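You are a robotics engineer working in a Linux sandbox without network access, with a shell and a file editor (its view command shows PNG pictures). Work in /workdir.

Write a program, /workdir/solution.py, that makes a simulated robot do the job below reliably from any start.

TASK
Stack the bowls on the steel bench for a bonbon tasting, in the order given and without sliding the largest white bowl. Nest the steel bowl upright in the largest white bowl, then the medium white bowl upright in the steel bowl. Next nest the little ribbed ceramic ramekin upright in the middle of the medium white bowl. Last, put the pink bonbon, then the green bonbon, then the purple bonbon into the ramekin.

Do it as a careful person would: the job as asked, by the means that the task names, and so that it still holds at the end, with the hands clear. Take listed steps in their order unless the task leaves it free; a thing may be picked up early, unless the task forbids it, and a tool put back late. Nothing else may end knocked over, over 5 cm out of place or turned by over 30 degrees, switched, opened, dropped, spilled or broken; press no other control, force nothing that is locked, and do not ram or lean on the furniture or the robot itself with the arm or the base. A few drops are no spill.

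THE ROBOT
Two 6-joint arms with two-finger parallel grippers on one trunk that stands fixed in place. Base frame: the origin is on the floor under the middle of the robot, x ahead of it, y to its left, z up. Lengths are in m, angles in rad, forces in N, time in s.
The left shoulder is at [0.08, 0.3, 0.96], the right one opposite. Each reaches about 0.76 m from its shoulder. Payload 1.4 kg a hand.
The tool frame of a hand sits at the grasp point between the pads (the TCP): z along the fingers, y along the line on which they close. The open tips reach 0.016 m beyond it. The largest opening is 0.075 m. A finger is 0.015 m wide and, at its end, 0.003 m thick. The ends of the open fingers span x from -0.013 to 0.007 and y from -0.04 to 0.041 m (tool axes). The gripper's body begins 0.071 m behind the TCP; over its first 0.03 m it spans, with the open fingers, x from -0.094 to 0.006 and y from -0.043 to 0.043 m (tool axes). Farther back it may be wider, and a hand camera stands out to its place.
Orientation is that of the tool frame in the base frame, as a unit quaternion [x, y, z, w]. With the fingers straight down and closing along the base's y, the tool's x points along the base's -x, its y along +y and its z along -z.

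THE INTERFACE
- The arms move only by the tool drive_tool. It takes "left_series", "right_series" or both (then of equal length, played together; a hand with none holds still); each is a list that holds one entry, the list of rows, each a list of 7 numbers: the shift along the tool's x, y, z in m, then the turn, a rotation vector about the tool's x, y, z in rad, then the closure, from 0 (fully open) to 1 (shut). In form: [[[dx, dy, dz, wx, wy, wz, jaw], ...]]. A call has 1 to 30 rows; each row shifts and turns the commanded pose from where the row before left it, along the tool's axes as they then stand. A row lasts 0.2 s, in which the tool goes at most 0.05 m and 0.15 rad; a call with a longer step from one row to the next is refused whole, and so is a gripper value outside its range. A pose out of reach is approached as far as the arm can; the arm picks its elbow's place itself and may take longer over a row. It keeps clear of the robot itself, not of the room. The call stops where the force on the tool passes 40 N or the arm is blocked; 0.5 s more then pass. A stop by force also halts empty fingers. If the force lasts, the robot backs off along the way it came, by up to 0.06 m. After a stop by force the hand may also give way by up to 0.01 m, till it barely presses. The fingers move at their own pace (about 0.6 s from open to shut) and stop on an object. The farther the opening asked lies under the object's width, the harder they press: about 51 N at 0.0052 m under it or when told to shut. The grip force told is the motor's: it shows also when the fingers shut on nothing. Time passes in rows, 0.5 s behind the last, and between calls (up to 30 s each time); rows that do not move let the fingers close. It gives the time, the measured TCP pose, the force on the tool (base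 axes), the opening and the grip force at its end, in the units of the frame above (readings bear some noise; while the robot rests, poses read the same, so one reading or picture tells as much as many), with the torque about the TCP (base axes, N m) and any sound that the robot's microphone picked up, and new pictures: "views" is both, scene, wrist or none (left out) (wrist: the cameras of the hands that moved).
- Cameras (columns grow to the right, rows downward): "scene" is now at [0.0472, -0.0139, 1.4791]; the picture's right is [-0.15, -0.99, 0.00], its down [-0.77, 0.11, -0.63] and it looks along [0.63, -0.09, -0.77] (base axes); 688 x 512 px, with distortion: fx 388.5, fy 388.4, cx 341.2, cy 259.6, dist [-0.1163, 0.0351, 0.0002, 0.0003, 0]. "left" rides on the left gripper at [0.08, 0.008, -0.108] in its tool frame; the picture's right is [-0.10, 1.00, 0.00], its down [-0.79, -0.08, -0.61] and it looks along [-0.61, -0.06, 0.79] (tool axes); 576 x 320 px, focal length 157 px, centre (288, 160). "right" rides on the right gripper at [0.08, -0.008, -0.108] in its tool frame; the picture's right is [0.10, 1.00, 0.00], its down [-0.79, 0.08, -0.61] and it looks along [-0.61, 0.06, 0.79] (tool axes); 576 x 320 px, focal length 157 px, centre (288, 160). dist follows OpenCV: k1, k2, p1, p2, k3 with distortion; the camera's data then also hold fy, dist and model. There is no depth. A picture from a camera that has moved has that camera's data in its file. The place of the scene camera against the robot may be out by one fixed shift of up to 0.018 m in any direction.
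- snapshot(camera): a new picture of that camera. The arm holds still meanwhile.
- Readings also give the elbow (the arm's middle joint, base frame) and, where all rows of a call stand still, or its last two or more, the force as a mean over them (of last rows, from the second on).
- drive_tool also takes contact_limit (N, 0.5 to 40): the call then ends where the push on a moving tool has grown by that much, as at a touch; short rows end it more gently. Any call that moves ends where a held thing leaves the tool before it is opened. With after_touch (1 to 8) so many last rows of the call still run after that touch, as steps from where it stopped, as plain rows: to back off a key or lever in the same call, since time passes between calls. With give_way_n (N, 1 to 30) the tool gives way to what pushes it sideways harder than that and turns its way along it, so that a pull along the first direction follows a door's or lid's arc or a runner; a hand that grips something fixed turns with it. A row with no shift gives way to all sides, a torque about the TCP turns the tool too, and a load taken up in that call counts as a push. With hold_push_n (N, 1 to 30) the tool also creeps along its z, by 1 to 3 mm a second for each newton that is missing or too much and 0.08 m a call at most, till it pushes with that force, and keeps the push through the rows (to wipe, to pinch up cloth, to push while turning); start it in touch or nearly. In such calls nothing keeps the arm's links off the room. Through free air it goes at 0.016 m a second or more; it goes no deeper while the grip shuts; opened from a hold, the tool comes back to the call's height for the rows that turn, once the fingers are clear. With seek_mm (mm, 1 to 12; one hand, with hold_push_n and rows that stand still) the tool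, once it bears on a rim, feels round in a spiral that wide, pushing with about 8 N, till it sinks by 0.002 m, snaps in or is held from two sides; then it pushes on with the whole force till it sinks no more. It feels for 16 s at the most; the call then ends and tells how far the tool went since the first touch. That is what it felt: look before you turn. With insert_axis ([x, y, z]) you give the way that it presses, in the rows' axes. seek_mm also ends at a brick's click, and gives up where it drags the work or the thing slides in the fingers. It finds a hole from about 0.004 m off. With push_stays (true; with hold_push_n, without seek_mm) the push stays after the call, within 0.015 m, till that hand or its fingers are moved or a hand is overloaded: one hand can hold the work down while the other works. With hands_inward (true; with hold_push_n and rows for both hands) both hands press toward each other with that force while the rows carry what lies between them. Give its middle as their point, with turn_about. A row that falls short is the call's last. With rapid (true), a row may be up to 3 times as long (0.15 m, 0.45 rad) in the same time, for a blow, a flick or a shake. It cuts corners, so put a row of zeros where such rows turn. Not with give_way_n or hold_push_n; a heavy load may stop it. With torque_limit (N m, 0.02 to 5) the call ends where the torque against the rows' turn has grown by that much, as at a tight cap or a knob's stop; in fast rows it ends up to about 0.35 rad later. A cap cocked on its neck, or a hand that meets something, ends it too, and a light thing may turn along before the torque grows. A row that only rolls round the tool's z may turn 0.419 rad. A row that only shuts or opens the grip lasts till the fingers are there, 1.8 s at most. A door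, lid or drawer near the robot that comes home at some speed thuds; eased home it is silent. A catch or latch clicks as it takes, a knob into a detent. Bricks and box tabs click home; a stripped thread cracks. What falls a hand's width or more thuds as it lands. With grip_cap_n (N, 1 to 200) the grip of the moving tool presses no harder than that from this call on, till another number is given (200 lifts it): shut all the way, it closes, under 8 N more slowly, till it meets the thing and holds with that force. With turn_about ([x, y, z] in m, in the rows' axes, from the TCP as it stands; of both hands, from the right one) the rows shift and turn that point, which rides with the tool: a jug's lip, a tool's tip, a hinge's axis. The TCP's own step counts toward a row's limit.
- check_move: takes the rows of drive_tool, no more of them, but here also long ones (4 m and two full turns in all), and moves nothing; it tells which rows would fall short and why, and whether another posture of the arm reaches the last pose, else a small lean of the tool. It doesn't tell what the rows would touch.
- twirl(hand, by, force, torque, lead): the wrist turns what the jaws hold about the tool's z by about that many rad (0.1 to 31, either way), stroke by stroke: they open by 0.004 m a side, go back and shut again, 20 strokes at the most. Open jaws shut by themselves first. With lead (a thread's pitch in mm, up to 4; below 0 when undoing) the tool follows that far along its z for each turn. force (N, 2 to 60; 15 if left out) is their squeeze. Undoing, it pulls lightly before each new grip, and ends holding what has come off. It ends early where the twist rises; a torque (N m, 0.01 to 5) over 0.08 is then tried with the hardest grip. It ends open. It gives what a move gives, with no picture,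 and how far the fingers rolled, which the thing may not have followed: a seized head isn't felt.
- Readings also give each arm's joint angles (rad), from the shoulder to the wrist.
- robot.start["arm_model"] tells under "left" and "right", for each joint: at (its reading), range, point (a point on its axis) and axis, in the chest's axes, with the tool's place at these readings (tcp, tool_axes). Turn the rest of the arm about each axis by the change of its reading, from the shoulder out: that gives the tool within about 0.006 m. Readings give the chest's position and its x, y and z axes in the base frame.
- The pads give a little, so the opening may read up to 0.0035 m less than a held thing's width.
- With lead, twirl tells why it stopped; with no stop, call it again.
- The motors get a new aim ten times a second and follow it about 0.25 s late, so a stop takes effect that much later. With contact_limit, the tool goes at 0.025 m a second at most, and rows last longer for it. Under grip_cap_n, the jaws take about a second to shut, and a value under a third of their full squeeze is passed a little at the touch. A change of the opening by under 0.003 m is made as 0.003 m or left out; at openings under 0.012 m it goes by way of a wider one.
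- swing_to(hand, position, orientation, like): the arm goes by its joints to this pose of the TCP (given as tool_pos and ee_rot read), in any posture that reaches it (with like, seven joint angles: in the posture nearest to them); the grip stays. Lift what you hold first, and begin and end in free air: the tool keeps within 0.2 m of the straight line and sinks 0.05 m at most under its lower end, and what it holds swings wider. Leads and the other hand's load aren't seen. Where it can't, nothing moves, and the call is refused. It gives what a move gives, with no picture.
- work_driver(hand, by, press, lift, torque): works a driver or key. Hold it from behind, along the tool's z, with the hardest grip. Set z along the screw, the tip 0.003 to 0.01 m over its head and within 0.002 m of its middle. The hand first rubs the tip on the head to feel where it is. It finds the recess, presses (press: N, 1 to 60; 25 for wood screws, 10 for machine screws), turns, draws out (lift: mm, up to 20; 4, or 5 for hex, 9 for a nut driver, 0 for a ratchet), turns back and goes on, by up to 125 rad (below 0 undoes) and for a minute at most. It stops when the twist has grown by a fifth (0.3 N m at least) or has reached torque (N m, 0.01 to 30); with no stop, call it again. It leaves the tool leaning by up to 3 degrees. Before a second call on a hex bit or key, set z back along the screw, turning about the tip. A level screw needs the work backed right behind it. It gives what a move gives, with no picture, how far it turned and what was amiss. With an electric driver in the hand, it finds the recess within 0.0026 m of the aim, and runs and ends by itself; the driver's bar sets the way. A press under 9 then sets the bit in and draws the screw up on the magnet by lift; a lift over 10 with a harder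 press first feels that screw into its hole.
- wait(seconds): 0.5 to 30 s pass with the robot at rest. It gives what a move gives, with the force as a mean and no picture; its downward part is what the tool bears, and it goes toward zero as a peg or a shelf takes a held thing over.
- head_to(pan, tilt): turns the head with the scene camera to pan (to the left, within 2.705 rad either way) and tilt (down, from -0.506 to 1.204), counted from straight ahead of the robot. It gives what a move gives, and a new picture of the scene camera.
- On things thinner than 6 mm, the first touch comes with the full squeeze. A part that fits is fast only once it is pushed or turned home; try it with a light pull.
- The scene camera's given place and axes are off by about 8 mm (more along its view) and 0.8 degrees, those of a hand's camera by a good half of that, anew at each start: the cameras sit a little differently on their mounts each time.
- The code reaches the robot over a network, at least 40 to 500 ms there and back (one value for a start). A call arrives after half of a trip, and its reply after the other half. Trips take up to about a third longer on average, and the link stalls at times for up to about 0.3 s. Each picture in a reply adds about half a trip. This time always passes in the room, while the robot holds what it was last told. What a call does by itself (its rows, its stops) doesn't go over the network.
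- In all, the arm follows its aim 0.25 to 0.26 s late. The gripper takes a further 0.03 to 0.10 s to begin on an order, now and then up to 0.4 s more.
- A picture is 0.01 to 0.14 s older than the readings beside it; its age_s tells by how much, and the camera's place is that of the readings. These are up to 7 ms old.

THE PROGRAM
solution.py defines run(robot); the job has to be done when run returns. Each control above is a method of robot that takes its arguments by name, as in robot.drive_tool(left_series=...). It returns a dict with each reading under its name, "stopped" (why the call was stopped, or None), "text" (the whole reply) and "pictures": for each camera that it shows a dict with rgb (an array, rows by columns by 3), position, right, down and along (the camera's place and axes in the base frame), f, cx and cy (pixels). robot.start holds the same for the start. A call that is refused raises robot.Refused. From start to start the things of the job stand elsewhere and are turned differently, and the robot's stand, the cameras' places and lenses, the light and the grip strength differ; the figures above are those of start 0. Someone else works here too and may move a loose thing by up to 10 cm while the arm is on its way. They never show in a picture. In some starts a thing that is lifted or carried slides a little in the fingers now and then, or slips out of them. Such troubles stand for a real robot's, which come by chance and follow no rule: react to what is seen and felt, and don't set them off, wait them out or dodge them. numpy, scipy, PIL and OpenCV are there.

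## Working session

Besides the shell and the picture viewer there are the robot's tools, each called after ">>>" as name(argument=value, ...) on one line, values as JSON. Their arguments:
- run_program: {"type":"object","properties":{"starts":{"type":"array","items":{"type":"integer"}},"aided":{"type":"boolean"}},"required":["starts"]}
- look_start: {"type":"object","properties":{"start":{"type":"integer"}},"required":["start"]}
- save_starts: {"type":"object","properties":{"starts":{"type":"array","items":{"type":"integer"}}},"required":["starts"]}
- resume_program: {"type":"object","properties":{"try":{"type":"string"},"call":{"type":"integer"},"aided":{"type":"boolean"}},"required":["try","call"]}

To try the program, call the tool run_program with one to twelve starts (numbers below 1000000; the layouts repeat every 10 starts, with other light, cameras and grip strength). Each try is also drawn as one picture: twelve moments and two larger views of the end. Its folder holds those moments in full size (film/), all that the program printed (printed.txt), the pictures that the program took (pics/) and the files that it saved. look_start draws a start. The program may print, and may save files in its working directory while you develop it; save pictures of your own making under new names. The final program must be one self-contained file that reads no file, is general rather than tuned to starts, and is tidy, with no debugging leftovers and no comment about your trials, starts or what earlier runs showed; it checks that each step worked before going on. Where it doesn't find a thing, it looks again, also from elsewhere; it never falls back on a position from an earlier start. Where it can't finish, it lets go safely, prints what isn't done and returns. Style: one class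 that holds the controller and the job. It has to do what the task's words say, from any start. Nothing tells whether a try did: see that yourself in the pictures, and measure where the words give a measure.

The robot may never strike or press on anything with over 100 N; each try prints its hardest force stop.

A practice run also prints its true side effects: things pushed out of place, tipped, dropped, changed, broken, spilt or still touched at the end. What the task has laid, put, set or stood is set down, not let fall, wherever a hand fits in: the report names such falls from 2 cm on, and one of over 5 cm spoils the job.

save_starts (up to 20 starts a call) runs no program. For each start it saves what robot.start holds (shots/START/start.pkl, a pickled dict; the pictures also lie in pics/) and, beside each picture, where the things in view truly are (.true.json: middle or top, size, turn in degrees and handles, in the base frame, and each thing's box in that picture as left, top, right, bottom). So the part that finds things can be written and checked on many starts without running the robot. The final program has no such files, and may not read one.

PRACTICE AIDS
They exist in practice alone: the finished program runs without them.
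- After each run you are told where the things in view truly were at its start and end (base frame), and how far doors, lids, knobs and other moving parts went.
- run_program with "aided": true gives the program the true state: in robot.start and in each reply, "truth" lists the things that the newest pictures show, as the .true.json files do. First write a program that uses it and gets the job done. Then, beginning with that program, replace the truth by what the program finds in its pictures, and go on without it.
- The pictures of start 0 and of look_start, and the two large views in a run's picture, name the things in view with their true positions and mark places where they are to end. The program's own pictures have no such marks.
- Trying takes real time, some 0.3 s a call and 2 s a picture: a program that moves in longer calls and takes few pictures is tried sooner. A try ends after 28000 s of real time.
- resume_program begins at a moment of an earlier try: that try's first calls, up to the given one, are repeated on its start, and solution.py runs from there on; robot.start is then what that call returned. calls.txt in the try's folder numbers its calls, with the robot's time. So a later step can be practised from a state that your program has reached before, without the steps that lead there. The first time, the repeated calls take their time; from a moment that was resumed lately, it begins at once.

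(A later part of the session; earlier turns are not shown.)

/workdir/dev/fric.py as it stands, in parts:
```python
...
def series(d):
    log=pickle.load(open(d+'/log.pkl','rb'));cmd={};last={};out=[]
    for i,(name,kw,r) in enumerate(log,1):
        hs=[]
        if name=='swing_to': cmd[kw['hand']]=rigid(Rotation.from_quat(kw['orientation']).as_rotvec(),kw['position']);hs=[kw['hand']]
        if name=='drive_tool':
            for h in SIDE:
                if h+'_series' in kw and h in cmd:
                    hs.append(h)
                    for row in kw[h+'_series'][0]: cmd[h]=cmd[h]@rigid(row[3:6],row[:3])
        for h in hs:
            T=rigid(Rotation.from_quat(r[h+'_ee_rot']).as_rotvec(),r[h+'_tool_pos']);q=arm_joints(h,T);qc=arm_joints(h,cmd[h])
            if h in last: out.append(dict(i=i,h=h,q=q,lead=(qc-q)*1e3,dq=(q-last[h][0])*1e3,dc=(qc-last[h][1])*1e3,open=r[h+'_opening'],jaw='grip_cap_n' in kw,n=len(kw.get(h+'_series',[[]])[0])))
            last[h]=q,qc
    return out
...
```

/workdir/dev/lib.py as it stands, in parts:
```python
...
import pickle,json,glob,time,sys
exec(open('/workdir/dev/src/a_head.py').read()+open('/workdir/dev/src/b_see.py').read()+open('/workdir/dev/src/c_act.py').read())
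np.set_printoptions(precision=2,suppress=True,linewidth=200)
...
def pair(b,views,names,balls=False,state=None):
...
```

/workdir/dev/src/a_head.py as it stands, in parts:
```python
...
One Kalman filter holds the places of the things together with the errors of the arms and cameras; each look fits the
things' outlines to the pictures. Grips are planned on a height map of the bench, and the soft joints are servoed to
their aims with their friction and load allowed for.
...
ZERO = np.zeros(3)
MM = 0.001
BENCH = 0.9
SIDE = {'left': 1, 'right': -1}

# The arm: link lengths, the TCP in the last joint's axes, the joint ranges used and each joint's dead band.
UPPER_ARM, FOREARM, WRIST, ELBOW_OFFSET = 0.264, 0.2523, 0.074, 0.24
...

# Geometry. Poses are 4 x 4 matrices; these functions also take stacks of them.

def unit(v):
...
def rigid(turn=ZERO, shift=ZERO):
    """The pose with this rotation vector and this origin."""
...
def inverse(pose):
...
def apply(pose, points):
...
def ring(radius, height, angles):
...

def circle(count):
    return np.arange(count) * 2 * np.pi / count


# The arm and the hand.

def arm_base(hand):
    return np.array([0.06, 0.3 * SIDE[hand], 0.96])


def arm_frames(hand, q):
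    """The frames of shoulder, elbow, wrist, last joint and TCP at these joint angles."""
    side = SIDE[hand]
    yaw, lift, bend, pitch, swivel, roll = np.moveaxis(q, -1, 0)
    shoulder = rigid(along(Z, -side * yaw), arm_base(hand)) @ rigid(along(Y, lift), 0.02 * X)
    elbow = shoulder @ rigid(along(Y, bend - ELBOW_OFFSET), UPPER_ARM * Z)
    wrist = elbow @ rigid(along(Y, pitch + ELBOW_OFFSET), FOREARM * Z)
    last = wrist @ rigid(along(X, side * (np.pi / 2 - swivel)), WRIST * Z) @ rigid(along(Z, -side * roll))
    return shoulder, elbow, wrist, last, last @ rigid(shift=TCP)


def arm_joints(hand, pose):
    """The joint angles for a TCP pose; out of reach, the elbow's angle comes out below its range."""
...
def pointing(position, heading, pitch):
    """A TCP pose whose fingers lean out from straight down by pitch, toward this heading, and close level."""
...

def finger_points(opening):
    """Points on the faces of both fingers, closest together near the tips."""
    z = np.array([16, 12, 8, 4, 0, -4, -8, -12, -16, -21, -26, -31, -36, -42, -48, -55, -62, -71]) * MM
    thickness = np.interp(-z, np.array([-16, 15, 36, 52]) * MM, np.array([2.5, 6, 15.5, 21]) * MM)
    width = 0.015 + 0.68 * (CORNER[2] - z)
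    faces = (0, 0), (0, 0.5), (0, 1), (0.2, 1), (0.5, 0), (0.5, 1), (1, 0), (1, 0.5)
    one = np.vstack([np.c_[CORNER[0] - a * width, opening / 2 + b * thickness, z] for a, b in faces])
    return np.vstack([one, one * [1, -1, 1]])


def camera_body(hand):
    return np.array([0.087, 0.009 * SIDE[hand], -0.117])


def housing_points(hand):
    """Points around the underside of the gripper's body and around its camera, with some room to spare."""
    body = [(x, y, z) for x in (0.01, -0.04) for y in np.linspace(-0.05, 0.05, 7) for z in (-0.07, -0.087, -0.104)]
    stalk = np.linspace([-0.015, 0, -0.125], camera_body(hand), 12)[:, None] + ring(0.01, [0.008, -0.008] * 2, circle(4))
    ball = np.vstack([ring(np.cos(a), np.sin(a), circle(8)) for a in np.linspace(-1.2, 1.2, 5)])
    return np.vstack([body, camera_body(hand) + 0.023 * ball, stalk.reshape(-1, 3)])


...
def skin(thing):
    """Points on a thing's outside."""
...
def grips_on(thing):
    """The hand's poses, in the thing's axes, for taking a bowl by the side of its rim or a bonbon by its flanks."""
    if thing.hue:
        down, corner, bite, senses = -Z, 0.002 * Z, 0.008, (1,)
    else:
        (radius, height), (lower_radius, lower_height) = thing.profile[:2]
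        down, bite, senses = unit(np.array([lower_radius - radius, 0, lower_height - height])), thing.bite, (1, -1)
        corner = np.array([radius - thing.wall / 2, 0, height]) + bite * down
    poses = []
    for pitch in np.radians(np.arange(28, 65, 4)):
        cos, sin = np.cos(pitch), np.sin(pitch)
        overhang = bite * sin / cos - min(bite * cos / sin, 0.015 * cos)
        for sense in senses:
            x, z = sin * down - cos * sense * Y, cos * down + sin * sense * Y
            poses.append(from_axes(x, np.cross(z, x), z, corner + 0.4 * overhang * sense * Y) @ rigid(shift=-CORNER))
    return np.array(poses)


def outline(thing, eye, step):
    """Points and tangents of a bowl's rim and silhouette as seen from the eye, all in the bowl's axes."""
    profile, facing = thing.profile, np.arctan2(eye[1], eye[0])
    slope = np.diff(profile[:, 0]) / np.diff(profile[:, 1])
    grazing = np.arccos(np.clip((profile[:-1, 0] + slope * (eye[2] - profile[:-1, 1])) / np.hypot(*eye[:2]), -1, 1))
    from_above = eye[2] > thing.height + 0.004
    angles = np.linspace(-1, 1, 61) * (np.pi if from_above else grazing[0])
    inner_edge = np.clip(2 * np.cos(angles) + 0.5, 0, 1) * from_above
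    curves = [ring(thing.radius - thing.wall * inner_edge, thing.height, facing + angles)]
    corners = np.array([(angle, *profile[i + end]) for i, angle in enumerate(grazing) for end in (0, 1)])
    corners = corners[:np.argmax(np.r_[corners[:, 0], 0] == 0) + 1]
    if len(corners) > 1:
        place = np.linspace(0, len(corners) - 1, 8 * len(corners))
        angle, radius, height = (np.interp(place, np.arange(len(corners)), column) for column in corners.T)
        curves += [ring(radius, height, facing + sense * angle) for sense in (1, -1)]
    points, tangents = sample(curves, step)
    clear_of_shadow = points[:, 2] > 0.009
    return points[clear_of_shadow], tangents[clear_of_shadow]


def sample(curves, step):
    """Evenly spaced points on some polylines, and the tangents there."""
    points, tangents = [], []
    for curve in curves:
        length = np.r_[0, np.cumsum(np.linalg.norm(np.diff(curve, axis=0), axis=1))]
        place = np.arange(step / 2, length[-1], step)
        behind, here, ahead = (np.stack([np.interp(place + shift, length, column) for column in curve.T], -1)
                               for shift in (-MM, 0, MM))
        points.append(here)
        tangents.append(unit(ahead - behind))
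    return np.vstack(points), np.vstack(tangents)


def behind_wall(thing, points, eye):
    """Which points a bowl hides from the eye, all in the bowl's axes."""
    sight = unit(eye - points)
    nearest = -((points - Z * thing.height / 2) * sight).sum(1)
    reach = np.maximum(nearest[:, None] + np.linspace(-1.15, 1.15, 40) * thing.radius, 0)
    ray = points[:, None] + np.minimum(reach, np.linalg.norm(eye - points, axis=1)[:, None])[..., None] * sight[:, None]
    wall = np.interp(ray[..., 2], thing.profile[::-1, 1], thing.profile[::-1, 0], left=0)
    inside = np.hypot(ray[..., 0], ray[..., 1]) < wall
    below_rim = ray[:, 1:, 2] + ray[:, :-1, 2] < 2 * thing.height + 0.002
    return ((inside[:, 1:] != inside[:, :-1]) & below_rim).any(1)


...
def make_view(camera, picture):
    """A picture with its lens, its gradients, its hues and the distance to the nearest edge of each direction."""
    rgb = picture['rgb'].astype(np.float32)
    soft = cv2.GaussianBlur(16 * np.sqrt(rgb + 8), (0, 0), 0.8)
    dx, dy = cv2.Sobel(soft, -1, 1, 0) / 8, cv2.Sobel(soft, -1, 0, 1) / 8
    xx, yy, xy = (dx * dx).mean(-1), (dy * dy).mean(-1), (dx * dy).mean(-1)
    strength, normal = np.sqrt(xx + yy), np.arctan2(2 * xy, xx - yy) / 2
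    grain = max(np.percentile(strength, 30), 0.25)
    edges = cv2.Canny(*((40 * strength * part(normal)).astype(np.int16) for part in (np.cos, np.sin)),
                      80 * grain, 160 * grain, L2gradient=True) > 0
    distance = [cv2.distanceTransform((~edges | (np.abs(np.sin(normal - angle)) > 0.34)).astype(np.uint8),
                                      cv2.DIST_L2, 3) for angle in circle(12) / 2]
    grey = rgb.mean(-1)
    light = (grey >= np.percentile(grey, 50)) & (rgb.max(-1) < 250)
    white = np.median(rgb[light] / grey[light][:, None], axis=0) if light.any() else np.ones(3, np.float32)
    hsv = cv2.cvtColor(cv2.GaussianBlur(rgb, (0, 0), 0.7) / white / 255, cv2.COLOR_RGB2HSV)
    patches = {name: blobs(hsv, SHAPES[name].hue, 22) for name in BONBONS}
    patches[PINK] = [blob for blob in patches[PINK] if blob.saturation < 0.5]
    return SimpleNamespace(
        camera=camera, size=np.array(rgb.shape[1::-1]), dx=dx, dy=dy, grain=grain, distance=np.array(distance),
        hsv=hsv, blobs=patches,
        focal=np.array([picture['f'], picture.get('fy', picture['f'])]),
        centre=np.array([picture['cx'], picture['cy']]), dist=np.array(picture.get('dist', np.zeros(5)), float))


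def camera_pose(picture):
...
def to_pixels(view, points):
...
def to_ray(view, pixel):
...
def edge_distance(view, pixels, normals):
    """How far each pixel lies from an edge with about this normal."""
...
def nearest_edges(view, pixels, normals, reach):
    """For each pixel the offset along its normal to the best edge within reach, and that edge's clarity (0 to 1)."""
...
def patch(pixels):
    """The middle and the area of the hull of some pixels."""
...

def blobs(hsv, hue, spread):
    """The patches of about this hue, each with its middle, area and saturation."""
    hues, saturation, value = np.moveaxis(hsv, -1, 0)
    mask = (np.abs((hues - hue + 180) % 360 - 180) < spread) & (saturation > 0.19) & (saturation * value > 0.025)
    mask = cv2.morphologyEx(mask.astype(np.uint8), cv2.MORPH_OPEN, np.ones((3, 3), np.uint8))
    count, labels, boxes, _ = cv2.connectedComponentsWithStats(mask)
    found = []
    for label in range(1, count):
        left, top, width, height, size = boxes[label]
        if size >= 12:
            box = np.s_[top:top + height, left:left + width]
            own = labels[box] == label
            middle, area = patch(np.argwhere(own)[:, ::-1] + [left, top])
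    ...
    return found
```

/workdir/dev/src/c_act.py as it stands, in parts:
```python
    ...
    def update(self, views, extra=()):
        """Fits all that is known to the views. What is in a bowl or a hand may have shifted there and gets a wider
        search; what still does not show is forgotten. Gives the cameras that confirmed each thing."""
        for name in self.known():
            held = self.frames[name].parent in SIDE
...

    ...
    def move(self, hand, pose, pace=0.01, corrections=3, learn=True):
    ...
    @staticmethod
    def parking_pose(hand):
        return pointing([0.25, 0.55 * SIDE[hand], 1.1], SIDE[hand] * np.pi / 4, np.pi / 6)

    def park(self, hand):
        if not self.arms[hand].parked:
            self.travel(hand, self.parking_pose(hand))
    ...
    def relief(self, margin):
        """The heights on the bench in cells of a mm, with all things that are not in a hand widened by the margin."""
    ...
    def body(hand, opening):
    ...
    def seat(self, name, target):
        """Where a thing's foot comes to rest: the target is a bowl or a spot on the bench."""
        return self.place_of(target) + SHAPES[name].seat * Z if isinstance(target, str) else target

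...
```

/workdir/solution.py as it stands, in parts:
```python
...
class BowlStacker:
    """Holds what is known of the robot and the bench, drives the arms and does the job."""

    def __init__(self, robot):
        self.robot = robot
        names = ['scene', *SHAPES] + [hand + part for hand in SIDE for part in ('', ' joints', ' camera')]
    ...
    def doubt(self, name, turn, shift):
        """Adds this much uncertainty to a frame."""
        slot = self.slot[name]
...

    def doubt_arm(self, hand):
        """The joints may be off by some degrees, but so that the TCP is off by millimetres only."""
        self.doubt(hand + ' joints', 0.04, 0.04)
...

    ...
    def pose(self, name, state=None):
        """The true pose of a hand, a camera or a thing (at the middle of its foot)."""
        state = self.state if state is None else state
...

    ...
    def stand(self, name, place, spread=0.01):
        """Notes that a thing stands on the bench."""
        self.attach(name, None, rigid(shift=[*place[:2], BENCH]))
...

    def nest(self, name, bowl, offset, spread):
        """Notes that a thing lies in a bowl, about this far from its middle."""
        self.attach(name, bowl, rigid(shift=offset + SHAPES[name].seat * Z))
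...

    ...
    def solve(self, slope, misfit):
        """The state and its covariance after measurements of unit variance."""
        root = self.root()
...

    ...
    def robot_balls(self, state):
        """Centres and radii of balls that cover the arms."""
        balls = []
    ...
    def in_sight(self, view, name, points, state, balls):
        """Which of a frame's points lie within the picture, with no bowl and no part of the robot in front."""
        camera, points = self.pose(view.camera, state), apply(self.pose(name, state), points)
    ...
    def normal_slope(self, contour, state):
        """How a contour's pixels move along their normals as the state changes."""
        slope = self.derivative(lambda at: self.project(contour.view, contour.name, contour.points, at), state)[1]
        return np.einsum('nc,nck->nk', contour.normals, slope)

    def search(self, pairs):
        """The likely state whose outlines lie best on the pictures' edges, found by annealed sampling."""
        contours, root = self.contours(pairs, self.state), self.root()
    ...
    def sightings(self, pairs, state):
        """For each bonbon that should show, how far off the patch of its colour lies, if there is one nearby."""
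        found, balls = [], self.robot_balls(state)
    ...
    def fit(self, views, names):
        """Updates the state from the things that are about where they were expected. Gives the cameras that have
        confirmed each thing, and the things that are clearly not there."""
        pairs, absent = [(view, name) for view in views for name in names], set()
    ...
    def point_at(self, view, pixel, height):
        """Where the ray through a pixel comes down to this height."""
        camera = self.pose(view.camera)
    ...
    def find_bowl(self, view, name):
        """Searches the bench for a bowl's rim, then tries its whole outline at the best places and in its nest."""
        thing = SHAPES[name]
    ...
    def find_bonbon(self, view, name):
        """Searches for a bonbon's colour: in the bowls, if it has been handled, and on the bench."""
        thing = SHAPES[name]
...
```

```bash
cd /workdir/dev; cp -r src src_v1; python - <<'E'
import re
def sub(path, old, new, n=1):
    s=open(path).read(); assert s.count(old)>=1,(path,old[:60]); open(path,'w').write(s.replace(old,new) if n==0 else s.replace(old,new,n))
def between_marks(path,a,b,new):
    s=open(path).read(); i=s.index(a); j=s.index(b,i) if b else len(s); open(path,'w').write(s[:i]+new+s[j:])
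A='src/a_head.py'
between_marks(A,'# The arm: link','# Geometry.','''# The arm: link lengths, the TCP in the last joint's axes, and for each joint the range used, its dead band and how far
# it gives per N m. Near full stretch, STRETCH is a change of the joints that hardly moves the hand.
UPPER_ARM, FOREARM, WRIST, ELBOW_OFFSET = 0.264, 0.2523, 0.074, 0.24
TCP = np.array([0.044, 0, 0.1663])
LIMITS = np.array([[-2.4, 2.4], [-1.45, 1.98], [0.61, 2.95], [-1.46, 1.46], [0.12, 3.02], [-1.98, 1.98]])
DEAD_BAND = np.array([3, 12, 5, 4, 3.5, 2]) * 0.001
SOFTNESS = np.array([0.0125, 0.0125, 0.0125, 0.067, 0.067, 0.067])
STRETCH = np.array([0, 1, -2, 1, 0, 0])

# The hand, in tool axes: the lowest corner of a slanted finger and the edges that the hand's camera sees of one finger.
WIDEST, RELEASE = 0.075, 0.005
CORNER = np.array([0.005, 0, 0.0135])
FINGER_EDGES = (
    np.array([(6, 1.4, 10.3), (6.3, 6.1, -15.2), (5.8, 15.5, -36.1), (6.6, 21.2, -52.2)]) * MM,
    np.array([(-10.6, 0, 12.3), (-27.8, 0, -12.3), (-46.7, 0, -41.5)]) * MM,
)


def shape(profile, wall=0, floor=0, pinch=29, bite=8, hue=None):
    """A round thing, given in mm: its outer (radius, height) from the top down, the thickness of a bowl's wall and
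    floor, the width and the depth at which the fingers take it, and a bonbon's range of hues in degrees."""
    profile = np.array(profile) * MM
    return SimpleNamespace(profile=profile, radius=profile[:, 0].max(), height=profile[0, 1], foot=profile[-1, 0],
                           wall=wall * MM, floor=floor * MM, pinch=pinch * MM, bite=bite * MM, hue=hue,
                           gape=0.05 if hue else 0.032)


LARGE, STEEL, MEDIUM, RAMEKIN = BOWLS = 'large white bowl', 'steel bowl', 'medium white bowl', 'ramekin'
PINK, GREEN, PURPLE = BONBONS = 'pink bonbon', 'green bonbon', 'purple bonbon'
SHAPES = {
    LARGE: shape([(99.6, 86), (95.3, 64.5), (89.5, 43), (84.6, 30.1), (73.5, 17.2), (60.7, 6.9), (52, 0)],
                 wall=3, floor=7),
    STEEL: shape([(85, 75), (80.4, 57), (75.8, 38), (71.6, 26.6), (62.2, 15.2), (46.2, 6.1), (42, 0)],
                 wall=2, floor=6.5, pinch=4.5, bite=14),
    MEDIUM: shape([(74.8, 71.5), (71.9, 53.2), (67.5, 35.5), (63.6, 24.8), (54.6, 14.2), (40, 5.7), (37, 0)],
                  wall=3, floor=7.5, pinch=5, bite=13),
    RAMEKIN: shape([(45, 46), (44, 20), (43, 0)], wall=4, floor=8, pinch=8, bite=13),
    PINK: shape([(14, 15), (14.5, 14), (14.5, 0)], hue=(327, 371)),
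    GREEN: shape([(0.5, 24), (15.2, 6), (15.2, 0)], hue=(68, 132)),
    PURPLE: shape([(0.1, 19), (4.7, 18), (8.4, 15.6), (12.4, 10), (14.1, 5), (14.6, 0)], hue=(260, 314)),
}
STRAY_HUE = 24, 56
STEPS = {STEEL: LARGE, MEDIUM: STEEL, RAMEKIN: MEDIUM, PINK: RAMEKIN, GREEN: RAMEKIN, PURPLE: RAMEKIN}


''')
between_marks(A,'def finger_points','def camera_body','''def finger_points(opening):
    """Points on the faces of both fingers, closest together near the tips."""
    z = np.array([16, 12, 8, 4, 0, -4, -8, -12, -16, -21, -26, -31, -36, -42, -48, -55, -62, -71]) * MM
    thickness = np.interp(-z, np.array([-16, 15, 36, 52]) * MM, np.array([2.5, 6, 15.5, 21]) * MM)
    under, upper = np.minimum(0.007, CORNER.sum() - z), 0.68 * z - 0.019
    faces = (0, 0), (0, 0.5), (0, 1), (0.2, 1), (0.5, 0), (0.5, 1), (1, 0), (1, 0.5)
    one = np.vstack([np.c_[under + a * (upper - under), opening / 2 + b * thickness, z] for a, b in faces])
    return np.vstack([one, one * [1, -1, 1]])


''')
sub(A,'''    stalk = np.linspace([-0.015, 0, -0.125], camera_body(hand), 12)[:, None] + ring(0.01, [0.008, -0.008] * 2, circle(4))
''','''    stalk = camera_stalk(hand)[:, None] + ring(0.01, [0.008, -0.008] * 2, circle(4))
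''')
sub(A,'''def camera_body(hand):
    return np.array([0.087, 0.009 * SIDE[hand], -0.117])
''','''def camera_stalk(hand):
    """Points along the stalk of a hand's camera; the last is the middle of the camera's body."""
    return np.linspace([-0.015, 0, -0.125], [0.087, 0.009 * SIDE[hand], -0.117], 11)
''')
sub(A,"camera_body(hand) + 0.023 * ball","camera_stalk(hand)[-1] + 0.023 * ball")
between_marks(A,'    if thing.hue:\n        down, corner','    poses = []','''    bite = thing.bite
    if thing.hue:
        down, corner, senses = -Z, MM * Z, (1,)
    else:
        (radius, height), (lower_radius, lower_height) = thing.profile[:2]
        down, senses = unit(np.array([lower_radius - radius, 0, lower_height - height])), (1, -1)
        corner = np.array([radius - thing.wall / 2, 0, height]) + bite * down
''')
between_marks(A,'def outline','def behind_wall','''def outline(thing, eye, step):
    """Points and tangents of a thing's silhouette and a bowl's rim as seen from the eye, all in the thing's axes."""
    profile, facing = thing.profile, np.arctan2(eye[1], eye[0])
    slope = np.diff(profile[:, 0]) / np.diff(profile[:, 1])
    grazing = np.arccos(np.clip((profile[:-1, 0] + slope * (eye[2] - profile[:-1, 1])) / np.hypot(*eye[:2]), -1, 1))
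    curves = []
    if thing.wall:
        from_above = eye[2] > thing.height + 0.004
        angles = np.linspace(-1, 1, 61) * (np.pi if from_above else grazing[0])
        inner_edge = np.clip(2 * np.cos(angles) + 0.5, 0, 1) * from_above
        curves.append(ring(thing.radius - thing.wall * inner_edge, thing.height, facing + angles))
    corners = np.array([(angle, *profile[i + end]) for i, angle in enumerate(grazing) for end in (0, 1)])
    grazed = np.flatnonzero(np.sin(corners[:, 0]) > 1e-6)
    if len(grazed):
        corners = corners[max(grazed[0] - 1, 0):grazed[-1] + 2]
        place = np.linspace(0, len(corners) - 1, 8 * len(corners))
        angle, radius, height = (np.interp(place, np.arange(len(corners)), column) for column in corners.T)
        curves += [ring(radius, height, facing + sense * angle) for sense in (1, -1)]
    points, tangents = sample(curves, step)
    clear_of_shadow = points[:, 2] > 0.11 * thing.height
    return points[clear_of_shadow], tangents[clear_of_shadow]


def sample(curves, step):
    """Evenly spaced points on some polylines, and the tangents there."""
    points, tangents = [np.zeros((0, 3))], [np.zeros((0, 3))]
    for curve in curves:
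        length = np.r_[0, np.cumsum(np.linalg.norm(np.diff(curve, axis=0), axis=1))]
        place = np.arange(step / 2, length[-1], step)
        behind, here, ahead = (np.stack([np.interp(place + shift, length, column) for column in curve.T], -1)
                               for shift in (-MM, 0, MM))
        points.append(here)
        tangents.append(unit(ahead - behind))
    return np.vstack(points), np.vstack(tangents)


''')
sub(A,"blobs(hsv, SHAPES[name].hue, 22)","blobs(hsv, *SHAPES[name].hue)")
between_marks(A,'def blobs',None,'''def blobs(hsv, low, high):
    """The patches with hues in this range, less their pale reflections, each with its middle, area and saturation."""
    hues, saturation, value = np.moveaxis(hsv, -1, 0)
    mask = ((hues - low) % 360 < high - low) & (saturation > 0.19) & (saturation * value > 0.018)
    mask = cv2.morphologyEx(mask.astype(np.uint8), cv2.MORPH_OPEN, np.ones((3, 3), np.uint8))
    count, labels, boxes, _ = cv2.connectedComponentsWithStats(mask)
    found = []
    for label in range(1, count):
        left, top, width, height, size = boxes[label]
        if size >= 12:
            box = np.s_[top:top + height, left:left + width]
            own = labels[box] == label
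            typical = np.median(saturation[box][own])
            middle, area = patch(np.argwhere(own & (saturation[box] > 0.78 * typical))[:, ::-1] + [left, top])
            found.append(SimpleNamespace(middle=middle, area=area + 2 * area ** 0.5, saturation=typical))
    return found
''')
E
cat > src/b_see.py <<'E'


class BowlStacker:
    """Holds what is known of the robot and the bench, drives the arms and does the job.

    A step that does not go as planned raises RuntimeError; the job then looks anew and goes on from what it finds.
    """

    def __init__(self, robot):
        self.robot = robot
        names = ['scene', *SHAPES] + [hand + part for hand in SIDE for part in ('', ' joints', ' camera')]
        self.slot = {name: slice(6 * i, 6 * i + 6) for i, name in enumerate(names)}
        self.state = np.zeros(6 * len(names))
        self.covariance = np.zeros((len(self.state),) * 2)
        self.frames, self.strays, self.footprints = {}, [], []
        self.handled, self.passed_on, self.laid = set(), set(), set()
        self.head = None
        self.arms = {hand: SimpleNamespace(q=None, command=None, bias=np.zeros(6), empty_bias=np.zeros(6), closure=0.0,
                                           opening=WIDEST, held=None, parked=False, calibrated=False) for hand in SIDE}
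        self.read(robot.start)
        self.attach('scene', None, camera_pose(robot.start['pictures']['scene']))
        self.doubt('scene', 0.009, 0.009)
        for hand in SIDE:
            tool = arm_frames(hand, self.arms[hand].q)[-1]
            self.attach(hand + ' camera', hand, inverse(tool) @ camera_pose(robot.start['pictures'][hand]))
            self.doubt(hand + ' camera', 0.005, 0.003)
            self.doubt_arm(hand)

    # What is known: each frame hangs on a parent, with a small correction that is part of the filter's state.

    def attach(self, name, parent, before, after=rigid()):
        self.frames[name] = SimpleNamespace(parent=parent, before=before, after=after)
        slot = self.slot[name]
        self.state[slot] = self.covariance[slot] = self.covariance[:, slot] = 0

    def doubt(self, name, turn, shift):
        """Adds this much uncertainty to a frame."""
        slot = self.slot[name]
        self.covariance[slot, slot] += np.diag(np.r_[turn * np.ones(3), shift * np.ones(3)] ** 2)

    def doubt_arm(self, hand):
        """The joints may be off by some degrees, but so that the TCP is off by millimetres only."""
        self.doubt(hand + ' joints', 0.04, 0.04)
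        self.doubt(hand, 0.015, 0.01)
        q = arm_joints(hand, pointing([0.55, 0.2 * SIDE[hand], 1.0], 0, 0.8))
        slope = derivative(lambda state: self.hand_pose(hand, q, state)[..., :3, 3], self.state)[1]
        self.covariance = self.solve(slope / 0.01, np.zeros(3))[1]

    def hand_pose(self, hand, q, state):
        error = state[..., self.slot[hand]]
        return arm_frames(hand, q + state[..., self.slot[hand + ' joints']])[-1] @ rigid(error[..., :3], error[..., 3:])

    def pose(self, name, state=None):
        """The true pose of a hand, a camera or a thing (at the middle of its foot)."""
        state = self.state if state is None else state
        if name is None:
            return np.eye(4)
        if name in SIDE:
            return self.hand_pose(name, self.arms[name].q, state)
        frame, error = self.frames[name], state[..., self.slot[name]]
        return self.pose(frame.parent, state) @ frame.before @ rigid(error[..., :3], error[..., 3:]) @ frame.after

    def place_of(self, name):
        return self.pose(name)[:3, 3]

    def known(self, names=SHAPES):
        return [name for name in names if name in self.frames]

    def missing(self, names=SHAPES):
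        return [name for name in names if name not in self.frames]

    def contents(self, parent):
        """The things in a bowl or a hand, or with None those on the bench."""
        return [name for name in self.known() if self.frames[name].parent == parent]

    def carried(self, name):
        return name in SIDE or name is not None and self.carried(self.frames[name].parent)

    def forget(self, name):
        for other in self.contents(name):
            self.forget(other)
        self.frames.pop(name, None)

    def stand(self, name, place, spread=0.01):
        """Notes that a thing stands on the bench."""
        self.attach(name, None, rigid(shift=[*place[:2], BENCH]))
        self.doubt(name, 0.002, np.array([spread, spread, 0.0003]))

    def nest(self, name, bowl, offset, spread):
        """Notes that a thing lies in a bowl, about this far from its middle."""
        level = rigid(shift=self.seat(bowl) + offset * [1, 1, 0])
        self.attach(name, bowl, inverse(self.pose(bowl)) @ level)
        self.doubt(name, 8 * spread * (name in BOWLS), np.array([spread, spread, 0.25 * spread]))

    def seat(self, target):
        """Where a thing's foot comes to rest: the target is a bowl or a spot on the bench."""
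        return self.place_of(target) + SHAPES[target].floor * Z if isinstance(target, str) else target

    def root(self):
        values, vectors = np.linalg.eigh(self.covariance)
        return vectors * np.sqrt(np.maximum(values, 0))

    def solve(self, slope, misfit):
        """The state and its covariance after measurements of unit variance."""
        root = self.root()
        scaled = slope @ root
        gain = root @ np.linalg.inv(np.eye(len(root)) + scaled.T @ scaled)
        return self.state + gain @ (scaled.T @ misfit), gain @ root.T

    def read(self, reply):
        """Takes in the readings; the arms' errors drift as they move."""
        for hand, arm in self.arms.items():
            tool = rigid(Rotation.from_quat(reply[hand + '_ee_rot']).as_rotvec(), reply[hand + '_tool_pos'])
            q = arm_joints(hand, tool)
            if arm.q is not None:
                drift = np.minimum(0.3 * np.abs(q - arm.q), 0.002) + 0.012 * np.abs(q - arm.q)
                self.doubt(hand + ' joints', drift[:3], drift[3:])
                self.doubt(hand, 0.3 * drift.max(), 0.1 * drift.max())
            arm.q, arm.opening = q, reply[hand + '_opening']

    # Fitting what is known to the pictures.

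    def project(self, view, name, points, state):
        return to_pixels(view, apply(inverse(self.pose(view.camera, state)) @ self.pose(name, state), points))

    def point_at(self, view, pixel, height):
        """Where the ray through a pixel comes down to this height."""
        camera = self.pose(view.camera)
        ray = camera[:3, :3] @ to_ray(view, pixel)
        return camera[:3, 3] + ray * (height - camera[2, 3]) / min(ray[2], -1e-6)

    def robot_balls(self, state):
        """Centres and radii of balls that cover the arms."""
        balls = []
        for hand, arm in self.arms.items():
            shoulder, elbow, wrist, _, _ = arm_frames(hand, arm.q + state[self.slot[hand + ' joints']])
            tool, fingers = self.pose(hand, state), finger_points(arm.opening)
            plate = [(x, y, z) for x in np.linspace(-0.085, -0.01, 5) for y in (-0.04, 0, 0.04) for z in (-0.07, -0.09)]
            parts = ((shoulder, np.linspace(ZERO, UPPER_ARM * Z, 8), 0.055),
                     (elbow, np.linspace(ZERO, [-0.058, 0, 0.014], 3), 0.055),
                     (elbow, np.linspace([-0.058, 0, 0.014], FOREARM * Z, 10), 0.052),
                     (wrist, np.linspace([0, 0, WRIST], [-0.075, 0, WRIST], 4), 0.045),
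                     (tool, np.linspace([-0.044, 0, -0.11], -TCP, 4), 0.036),
                     (tool, np.array(plate), 0.02),
                     (tool, fingers, 0.003 - 0.08 * fingers[:, 2]),
                     (tool, camera_stalk(hand), np.r_[[0.009] * 10, 0.022]))
            balls += [np.c_[apply(frame, centres), radius * np.ones(len(centres))] for frame, centres, radius in parts]
        return np.vstack(balls)

    def in_sight(self, view, name, points, state, balls):
        """Which of a frame's points lie within the picture, with no bowl and no part of the robot in front."""
        camera, points = self.pose(view.camera, state), apply(self.pose(name, state), points)
        eye, local = camera[:3, 3], apply(inverse(camera), points)
        pixels = to_pixels(view, local)
        seen = (local[:, 2] > 0.02) & (pixels > 4).all(1) & (pixels < view.size - 5).all(1)
        for bowl in self.known(BOWLS):
            if bowl != name:
                into_bowl = inverse(self.pose(bowl, state))
                seen &= ~behind_wall(SHAPES[bowl], apply(into_bowl, points), apply(into_bowl, eye[None])[0])
        if name not in SIDE:
            balls = balls[np.linalg.norm(balls[:, :3] - eye, axis=1) > 0.04]
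            centres = balls[:, :3] - eye
            depth = unit(points - eye) @ centres.T
            covered = ((centres ** 2).sum(1) - depth ** 2 < balls[:, 3] ** 2) & (depth > 0)
            seen &= ~(covered & (depth < np.linalg.norm(points - eye, axis=1)[:, None] + 0.004)).any(1)
        return seen

    def contours(self, pairs, state):
        """The stretches of outline that should show in each view: of bowls, of the two round bonbons while they are
        out in the light, and of a hand's own fingers."""
        found, balls = [], self.robot_balls(state)
        for view, name in pairs:
            if name in BOWLS or name in (GREEN, PURPLE) and self.frames[name].parent not in BOWLS:
                eye = (inverse(self.pose(name, state)) @ self.pose(view.camera, state))[:3, 3]
                points, tangents = outline(SHAPES[name], eye, max(4 * np.linalg.norm(eye) / view.focal[0], 0.003))
            elif view.camera == name + ' camera':
                edges = [edge + Y * self.arms[name].opening / 2 for edge in FINGER_EDGES]
                points, tangents = sample(edges + [edge * [1, -1, 1] for edge in edges], 0.003)
            else:
                continue
            seen = self.in_sight(view, name, points, state, balls)
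            if seen.sum() >= 11:
                points, tangents = points[seen], tangents[seen]
                pixels, ahead = (self.project(view, name, at, state) for at in (points, points + tangents * MM))
                found.append(SimpleNamespace(view=view, name=name, share=seen.mean(), points=points, pixels=pixels,
                                             normals=unit(ahead - pixels)[:, ::-1] * [1, -1]))
        return found

    def normal_slope(self, contour, state):
        """How a contour's pixels move along their normals as the state changes."""
        slope = derivative(partial(self.project, contour.view, contour.name, contour.points), state)[1]
        return np.einsum('nc,nck->nk', contour.normals, slope)

    def patches_in(self, bowl, view, name):
        """The patches of a bonbon's colour that show within a bowl's rim."""
        foot, thing = self.place_of(bowl), SHAPES[bowl]
        return [blob for blob in view.blobs[name] if blob.area > 20 and thing.radius - thing.wall
                > np.linalg.norm((self.point_at(view, blob.middle, foot[2] + thing.height) - foot)[:2])]

    def sightings(self, pairs, state):
        """For each bonbon that should show, how far off the patch of its colour lies, if there is one nearby."""
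        found, balls = [], self.robot_balls(state)
        for view, name in pairs:
            if name not in BONBONS:
                continue
            points = skin(SHAPES[name])
            seen = self.in_sight(view, name, points, state, balls)
            if seen.mean() < 0.25:
                continue
            pixels, slope = derivative(partial(self.project, view, name, points), state)
            (middle, area), whole = patch(pixels[seen]), patch(pixels)[1]
            if area < max(0.35 * whole, 25):
                continue
            sighting = SimpleNamespace(view=view, name=name, share=seen.mean() ** 2, slope=slope[seen].mean(0),
                                       misfit=None)
            for blob in sorted(view.blobs[name], key=lambda blob: blob.area):
                if 0.45 * area < blob.area < 1.7 * whole and np.linalg.norm(blob.middle - middle) < 2 + whole ** 0.5:
                    sighting.misfit = blob.middle - middle
                    sighting.noise = 0.4 + whole ** 0.5 * (0.03 + 0.25 * (1 - min(area, blob.area) / whole))
            found.append(sighting)
        return found

    def search(self, pairs):
        """The likely state whose outlines lie best on the pictures' edges, found by annealed sampling."""
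        contours, root = self.contours([pair for pair in pairs if pair[1] not in BONBONS], self.state), self.root()
        if not contours:
            return self.state
        slope = np.vstack([self.normal_slope(contour, self.state) for contour in contours]) @ root
        _, pixels, directions = np.linalg.svd(slope / 10, full_matrices=False)
        directions, pixels = directions[pixels > 0.7], pixels[pixels > 0.7]
        if not len(pixels):
            return self.state
        random = np.random.default_rng(0)
        draws = random.normal(size=(3000 if pixels[0] > 6 else 600, len(pixels))) * 1.2
        draws[0] = 0
        for blur in np.geomspace(np.clip(pixels[0] / 3, 2, 6), 1.2, 12 if pixels[0] > 6 else 6):
            states = self.state + draws @ directions @ root.T
            score = -0.5 * (draws ** 2).sum(1)
            for contour in contours:
                at = self.project(contour.view, contour.name, contour.points[::2], states)
                gap = edge_distance(contour.view, at, contour.normals[::2])
                score += (1 / (1 + (gap / blur) ** 2)).sum(1)
            best = draws[np.argsort(-score)[:40]]
            jitter = np.minimum(blur / pixels, 0.6) * random.uniform(0.2, 1.5, (800, 1))
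            draws = np.vstack([best, np.repeat(best, 20, axis=0) + random.normal(size=jitter.shape) * jitter])
        return self.state + best[0] @ directions @ root.T

    def refine(self, pairs, state):
        """Pulls the outlines onto the nearest edges and the bonbons onto their patches: the state and its covariance.
        A bonbon's outline counts only once its patch has brought it near."""
        placed = [pair for pair in pairs if pair[1] not in BONBONS]
        for reach in 4, 3, 2.5, 2.5:
            slopes, misfits = [np.zeros((1, len(state)))], [np.zeros(1)]
            for contour in self.contours(placed, state):
                offset, clarity = nearest_edges(contour.view, contour.pixels, contour.normals, reach)
                weight = np.sqrt(clarity / (1 + (3 * offset / reach) ** 2) / (1 + len(offset) / 25)) / 0.5
                slopes.append(self.normal_slope(contour, state) * weight[:, None])
                misfits.append(offset * weight)
            sightings = [sighting for sighting in self.sightings(pairs, state) if sighting.misfit is not None]
            slopes += [sighting.slope / sighting.noise for sighting in sightings]
            misfits += [sighting.misfit / sighting.noise for sighting in sightings]
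            placed = [pair for pair in pairs if pair[1] not in BONBONS] + [(one.view, one.name) for one in sightings]
            slope = np.vstack(slopes)
            state, covariance = self.solve(slope, np.concatenate(misfits) + slope @ (state - self.state))
        return state, covariance

    def marks(self, pairs, state):
        """For each thing in each view: the share of it that is in sight, the part of that which the picture bears
        out, and how far that is beyond chance. In a bowl's shadow, any patch of its colour vouches for a bonbon."""
        contours = self.contours([pair for pair in pairs if pair[1] not in BONBONS], state)
        for mark in contours:
            mark.support = (edge_distance(mark.view, mark.pixels, mark.normals) < 1.2).mean()
            mark.weight = (mark.support - 0.3) * len(mark.pixels) ** 0.5
        sightings = self.sightings(pairs, state)
        for mark in sightings:
            parent = self.frames[mark.name].parent
            mark.support = float(mark.misfit is not None and np.linalg.norm(mark.misfit) < 3 * mark.noise
                                 or parent in BOWLS and bool(self.patches_in(parent, mark.view, mark.name)))
            mark.weight = 3 * mark.support
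        return contours + sightings

    def fit(self, views, names):
        """Updates the state from the things that are about where they were expected. Gives the cameras that have
        confirmed each thing, and the things that are clearly not there."""
        pairs, absent = [(view, name) for view in views for name in names], set()
        while True:
            state, covariance = self.refine(pairs, self.search(pairs))
            marks = self.marks(pairs, state)
            worst = min(marks, key=lambda mark: mark.support, default=None)
            if worst is None or worst.support >= 0.45:
                break
            pairs = [(view, name) for view, name in pairs if view is not worst.view or name != worst.name]
            if worst.support < 0.35 and worst.share > 0.5:
                absent.add(worst.name)
        self.state, self.covariance = state, covariance
        seen = {name: {mark.view.camera for mark in marks if mark.name == name and mark.weight > 1.4} for name in names}
        return seen, [name for name in SHAPES if name in absent and not seen[name]]

    def update(self, views, extra=()):
        """Fits all that is known to the views. What is in a bowl or a hand may have shifted there and gets a wider
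        search; what still does not show, and is in no hand, is forgotten. Gives the cameras that saw each thing."""
        for name in self.known():
            held = self.frames[name].parent in SIDE
            self.doubt(name, 0.015 * (held and name in BOWLS), 0.0015 if held else np.array([0.0005, 0.0005, 0]))
        seen, absent = self.fit(views, self.known() + list(extra))
        shifted = [name for name in absent if self.frames[name].parent and name in BOWLS]
        if shifted:
            before = self.state.copy(), self.covariance.copy()
            for name in shifted:
                self.doubt(name, 0.15, 0.008)
            seen, absent = self.fit(views, self.known())
            if not any(seen[name] for name in shifted):
                self.state, self.covariance = before
        for name in absent:
            if name in self.frames and not self.carried(name):
                self.forget(name)
        return seen

    # Finding things.

    def gap_around(self, points, name):
        """How far a thing that stood at these points would be from the other things on the bench."""
        gaps = [np.linalg.norm(points[..., :2] - self.place_of(other)[:2], axis=-1) - SHAPES[other].radius
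                for other in self.contents(None) if other != name]
        return np.min(gaps + [np.ones(points.shape[:-1])], axis=0) - SHAPES[name].radius

    def find_bowl(self, view, name):
        """Searches the bench for a bowl's rim, then tries its whole outline at the best places and in its nest."""
        thing, pairs = SHAPES[name], [(view, name)]
        grid = np.stack(np.meshgrid(np.arange(0.4, 0.85, 0.004), np.arange(-0.8, 0.8, 0.004), [BENCH]), -1)[:, :, 0]
        free = within_reach(grid) & (self.gap_around(grid, name) > -0.035)
        rims = grid[free][:, None] + ring(thing.radius - thing.wall / 2, thing.height, circle(40))
        pixels = to_pixels(view, apply(inverse(self.pose(view.camera)), rims))
        normals = (np.roll(pixels, 1, axis=1) - np.roll(pixels, -1, axis=1))[..., ::-1] * [1, -1]
        score = np.zeros(free.shape)
        score[free] = (1 / (1 + (edge_distance(view, pixels, normals) / 1.5) ** 2)).mean(1)
        peaks = (score == maximum_filter(score, 7)) & free
        guesses = [partial(self.stand, name, place) for place in grid[peaks][np.argsort(-score[peaks])[:4]]]
        if name in self.handled:
            guesses += [partial(self.nest, name, bowl, ZERO, 0.01) for bowl in self.known(BOWLS[:BOWLS.index(name)])]
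        results = []
        for guess in guesses:
            guess()
            state, covariance = self.refine(pairs, self.search(pairs))
            weight = sum(mark.weight for mark in self.marks(pairs, state) if mark.support > 0.55)
            results.append((weight, self.frames.pop(name), state, covariance))
        best = max(results, key=lambda result: result[0])
        if best[0] > 2.3:
            _, self.frames[name], self.state, self.covariance = best

    def small_on_bench(self, view, patches):
        """The places of those patches that have a bonbon's size if they lie on the bench."""
        for blob in patches:
            place = self.point_at(view, blob.middle, BENCH + 0.008)
            depth = apply(inverse(self.pose(view.camera)), place[None])[0, 2]
            if within_reach(place) and 0.018 < np.sqrt(4 * blob.area / np.pi) * depth / view.focal[0] < 0.042:
                yield place

    def find_bonbon(self, view, name):
        """Searches for a bonbon's colour: in the bowls, if it has been handled, and on the bench."""
        for bowl in self.known(BOWLS)[::-1] if name in self.handled else ():
            patches, seat, around = self.patches_in(bowl, view, name), self.seat(bowl), SHAPES[bowl]
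            if patches:
                offset = self.point_at(view, max(patches, key=lambda blob: blob.area).middle, seat[2] + 0.012) - seat
                room = around.radius - around.wall - SHAPES[name].radius
                self.nest(name, bowl, offset * min(1, room / max(np.linalg.norm(offset[:2]), MM)), 0.005)
                return
        places = list(self.small_on_bench(view, view.blobs[name]))
        if places:
            self.stand(name, min(places, key=lambda place: place[0]))

    def find_missing(self, views):
        """Searches the last of these views for all that is not known, and for other sweets that are in the way."""
        view = views[-1]
        self.update(views)
        sought = self.missing()
        for name in sought:
            (self.find_bowl if name in BOWLS else self.find_bonbon)(view, name)
        if self.known(sought):
            self.update(views)
        if view.camera == 'scene':
            for place in self.small_on_bench(view, blobs(view.hsv, *STRAY_HUE)):
                if self.gap_around(place, PURPLE) > -0.01:
                    self.strays = [other for other in self.strays if np.linalg.norm(other - place) > 0.02] + [place]

E
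python - <<'E'
def sub(path, old, new):
    s=open(path).read(); assert s.count(old)==1,(path,old[:60]); open(path,'w').write(s.replace(old,new))
A='/workdir/dev/src/a_head.py'
sub(A,'''def circle(count):
    return np.arange(count) * 2 * np.pi / count
''','''def circle(count):
    return np.arange(count) * 2 * np.pi / count


def derivative(function, point):
    """A function's value and its slope along each of the point's entries."""
    values = function(point + np.vstack([np.zeros(len(point)), 1e-5 * np.eye(len(point))]))
    return values[0], np.moveaxis(values[1:] - values[0], 0, -1) / 1e-5


def cell(points):
    """The row and the column of the height map over these points."""
    index = np.clip(np.rint(points[..., :2] / MM).astype(int) + [0, MAP_SIZE[1] // 2], 0, MAP_SIZE - 1)
    return index[..., 0], index[..., 1]


def clearing_rise(poses, points, relief):
    """How far each pose has to be raised for these points to clear the height map."""
    parts = (apply(part, points) for part in np.array_split(poses, len(poses) // 1000 + 1))
    return np.concatenate([(relief[cell(part)] - part[..., 2]).max(-1) for part in parts])
''')
sub(A,"BENCH = 0.9\n","BENCH = 0.9\nMAP_SIZE = np.array([1200, 2200])\n")
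sub(A,'''def arm_frames(hand, q):''','''def span(hand, points):
    return np.linalg.norm(points[..., :2] - arm_base(hand)[:2], axis=-1)


def within_reach(points):
    return (np.minimum(span('left', points), span('right', points)) < 0.77) & (points[..., 0] > 0.4)


def outward(hand, point):
    """The level direction from an arm's base to a point."""
    return unit((point - arm_base(hand)) * [1, 1, 0])


def arm_frames(hand, q):''')
sub(A,'''def finger_points(opening):''','''def parking_pose(hand):
    return pointing([0.25, 0.55 * SIDE[hand], 1.1], SIDE[hand] * np.pi / 4, np.pi / 6)


def finger_points(opening):''')
sub(A,'''def housing_points(hand):
    """Points around the underside of the gripper's body and around its camera, with some room to spare."""''','''def hand_points(hand, opening):
    """Points on the fingers, around the underside of the gripper's body and around its camera."""''')
sub(A,"np.vstack([body, camera_stalk","np.vstack([finger_points(opening), body, camera_stalk")
E
```

```text
(no output)
```

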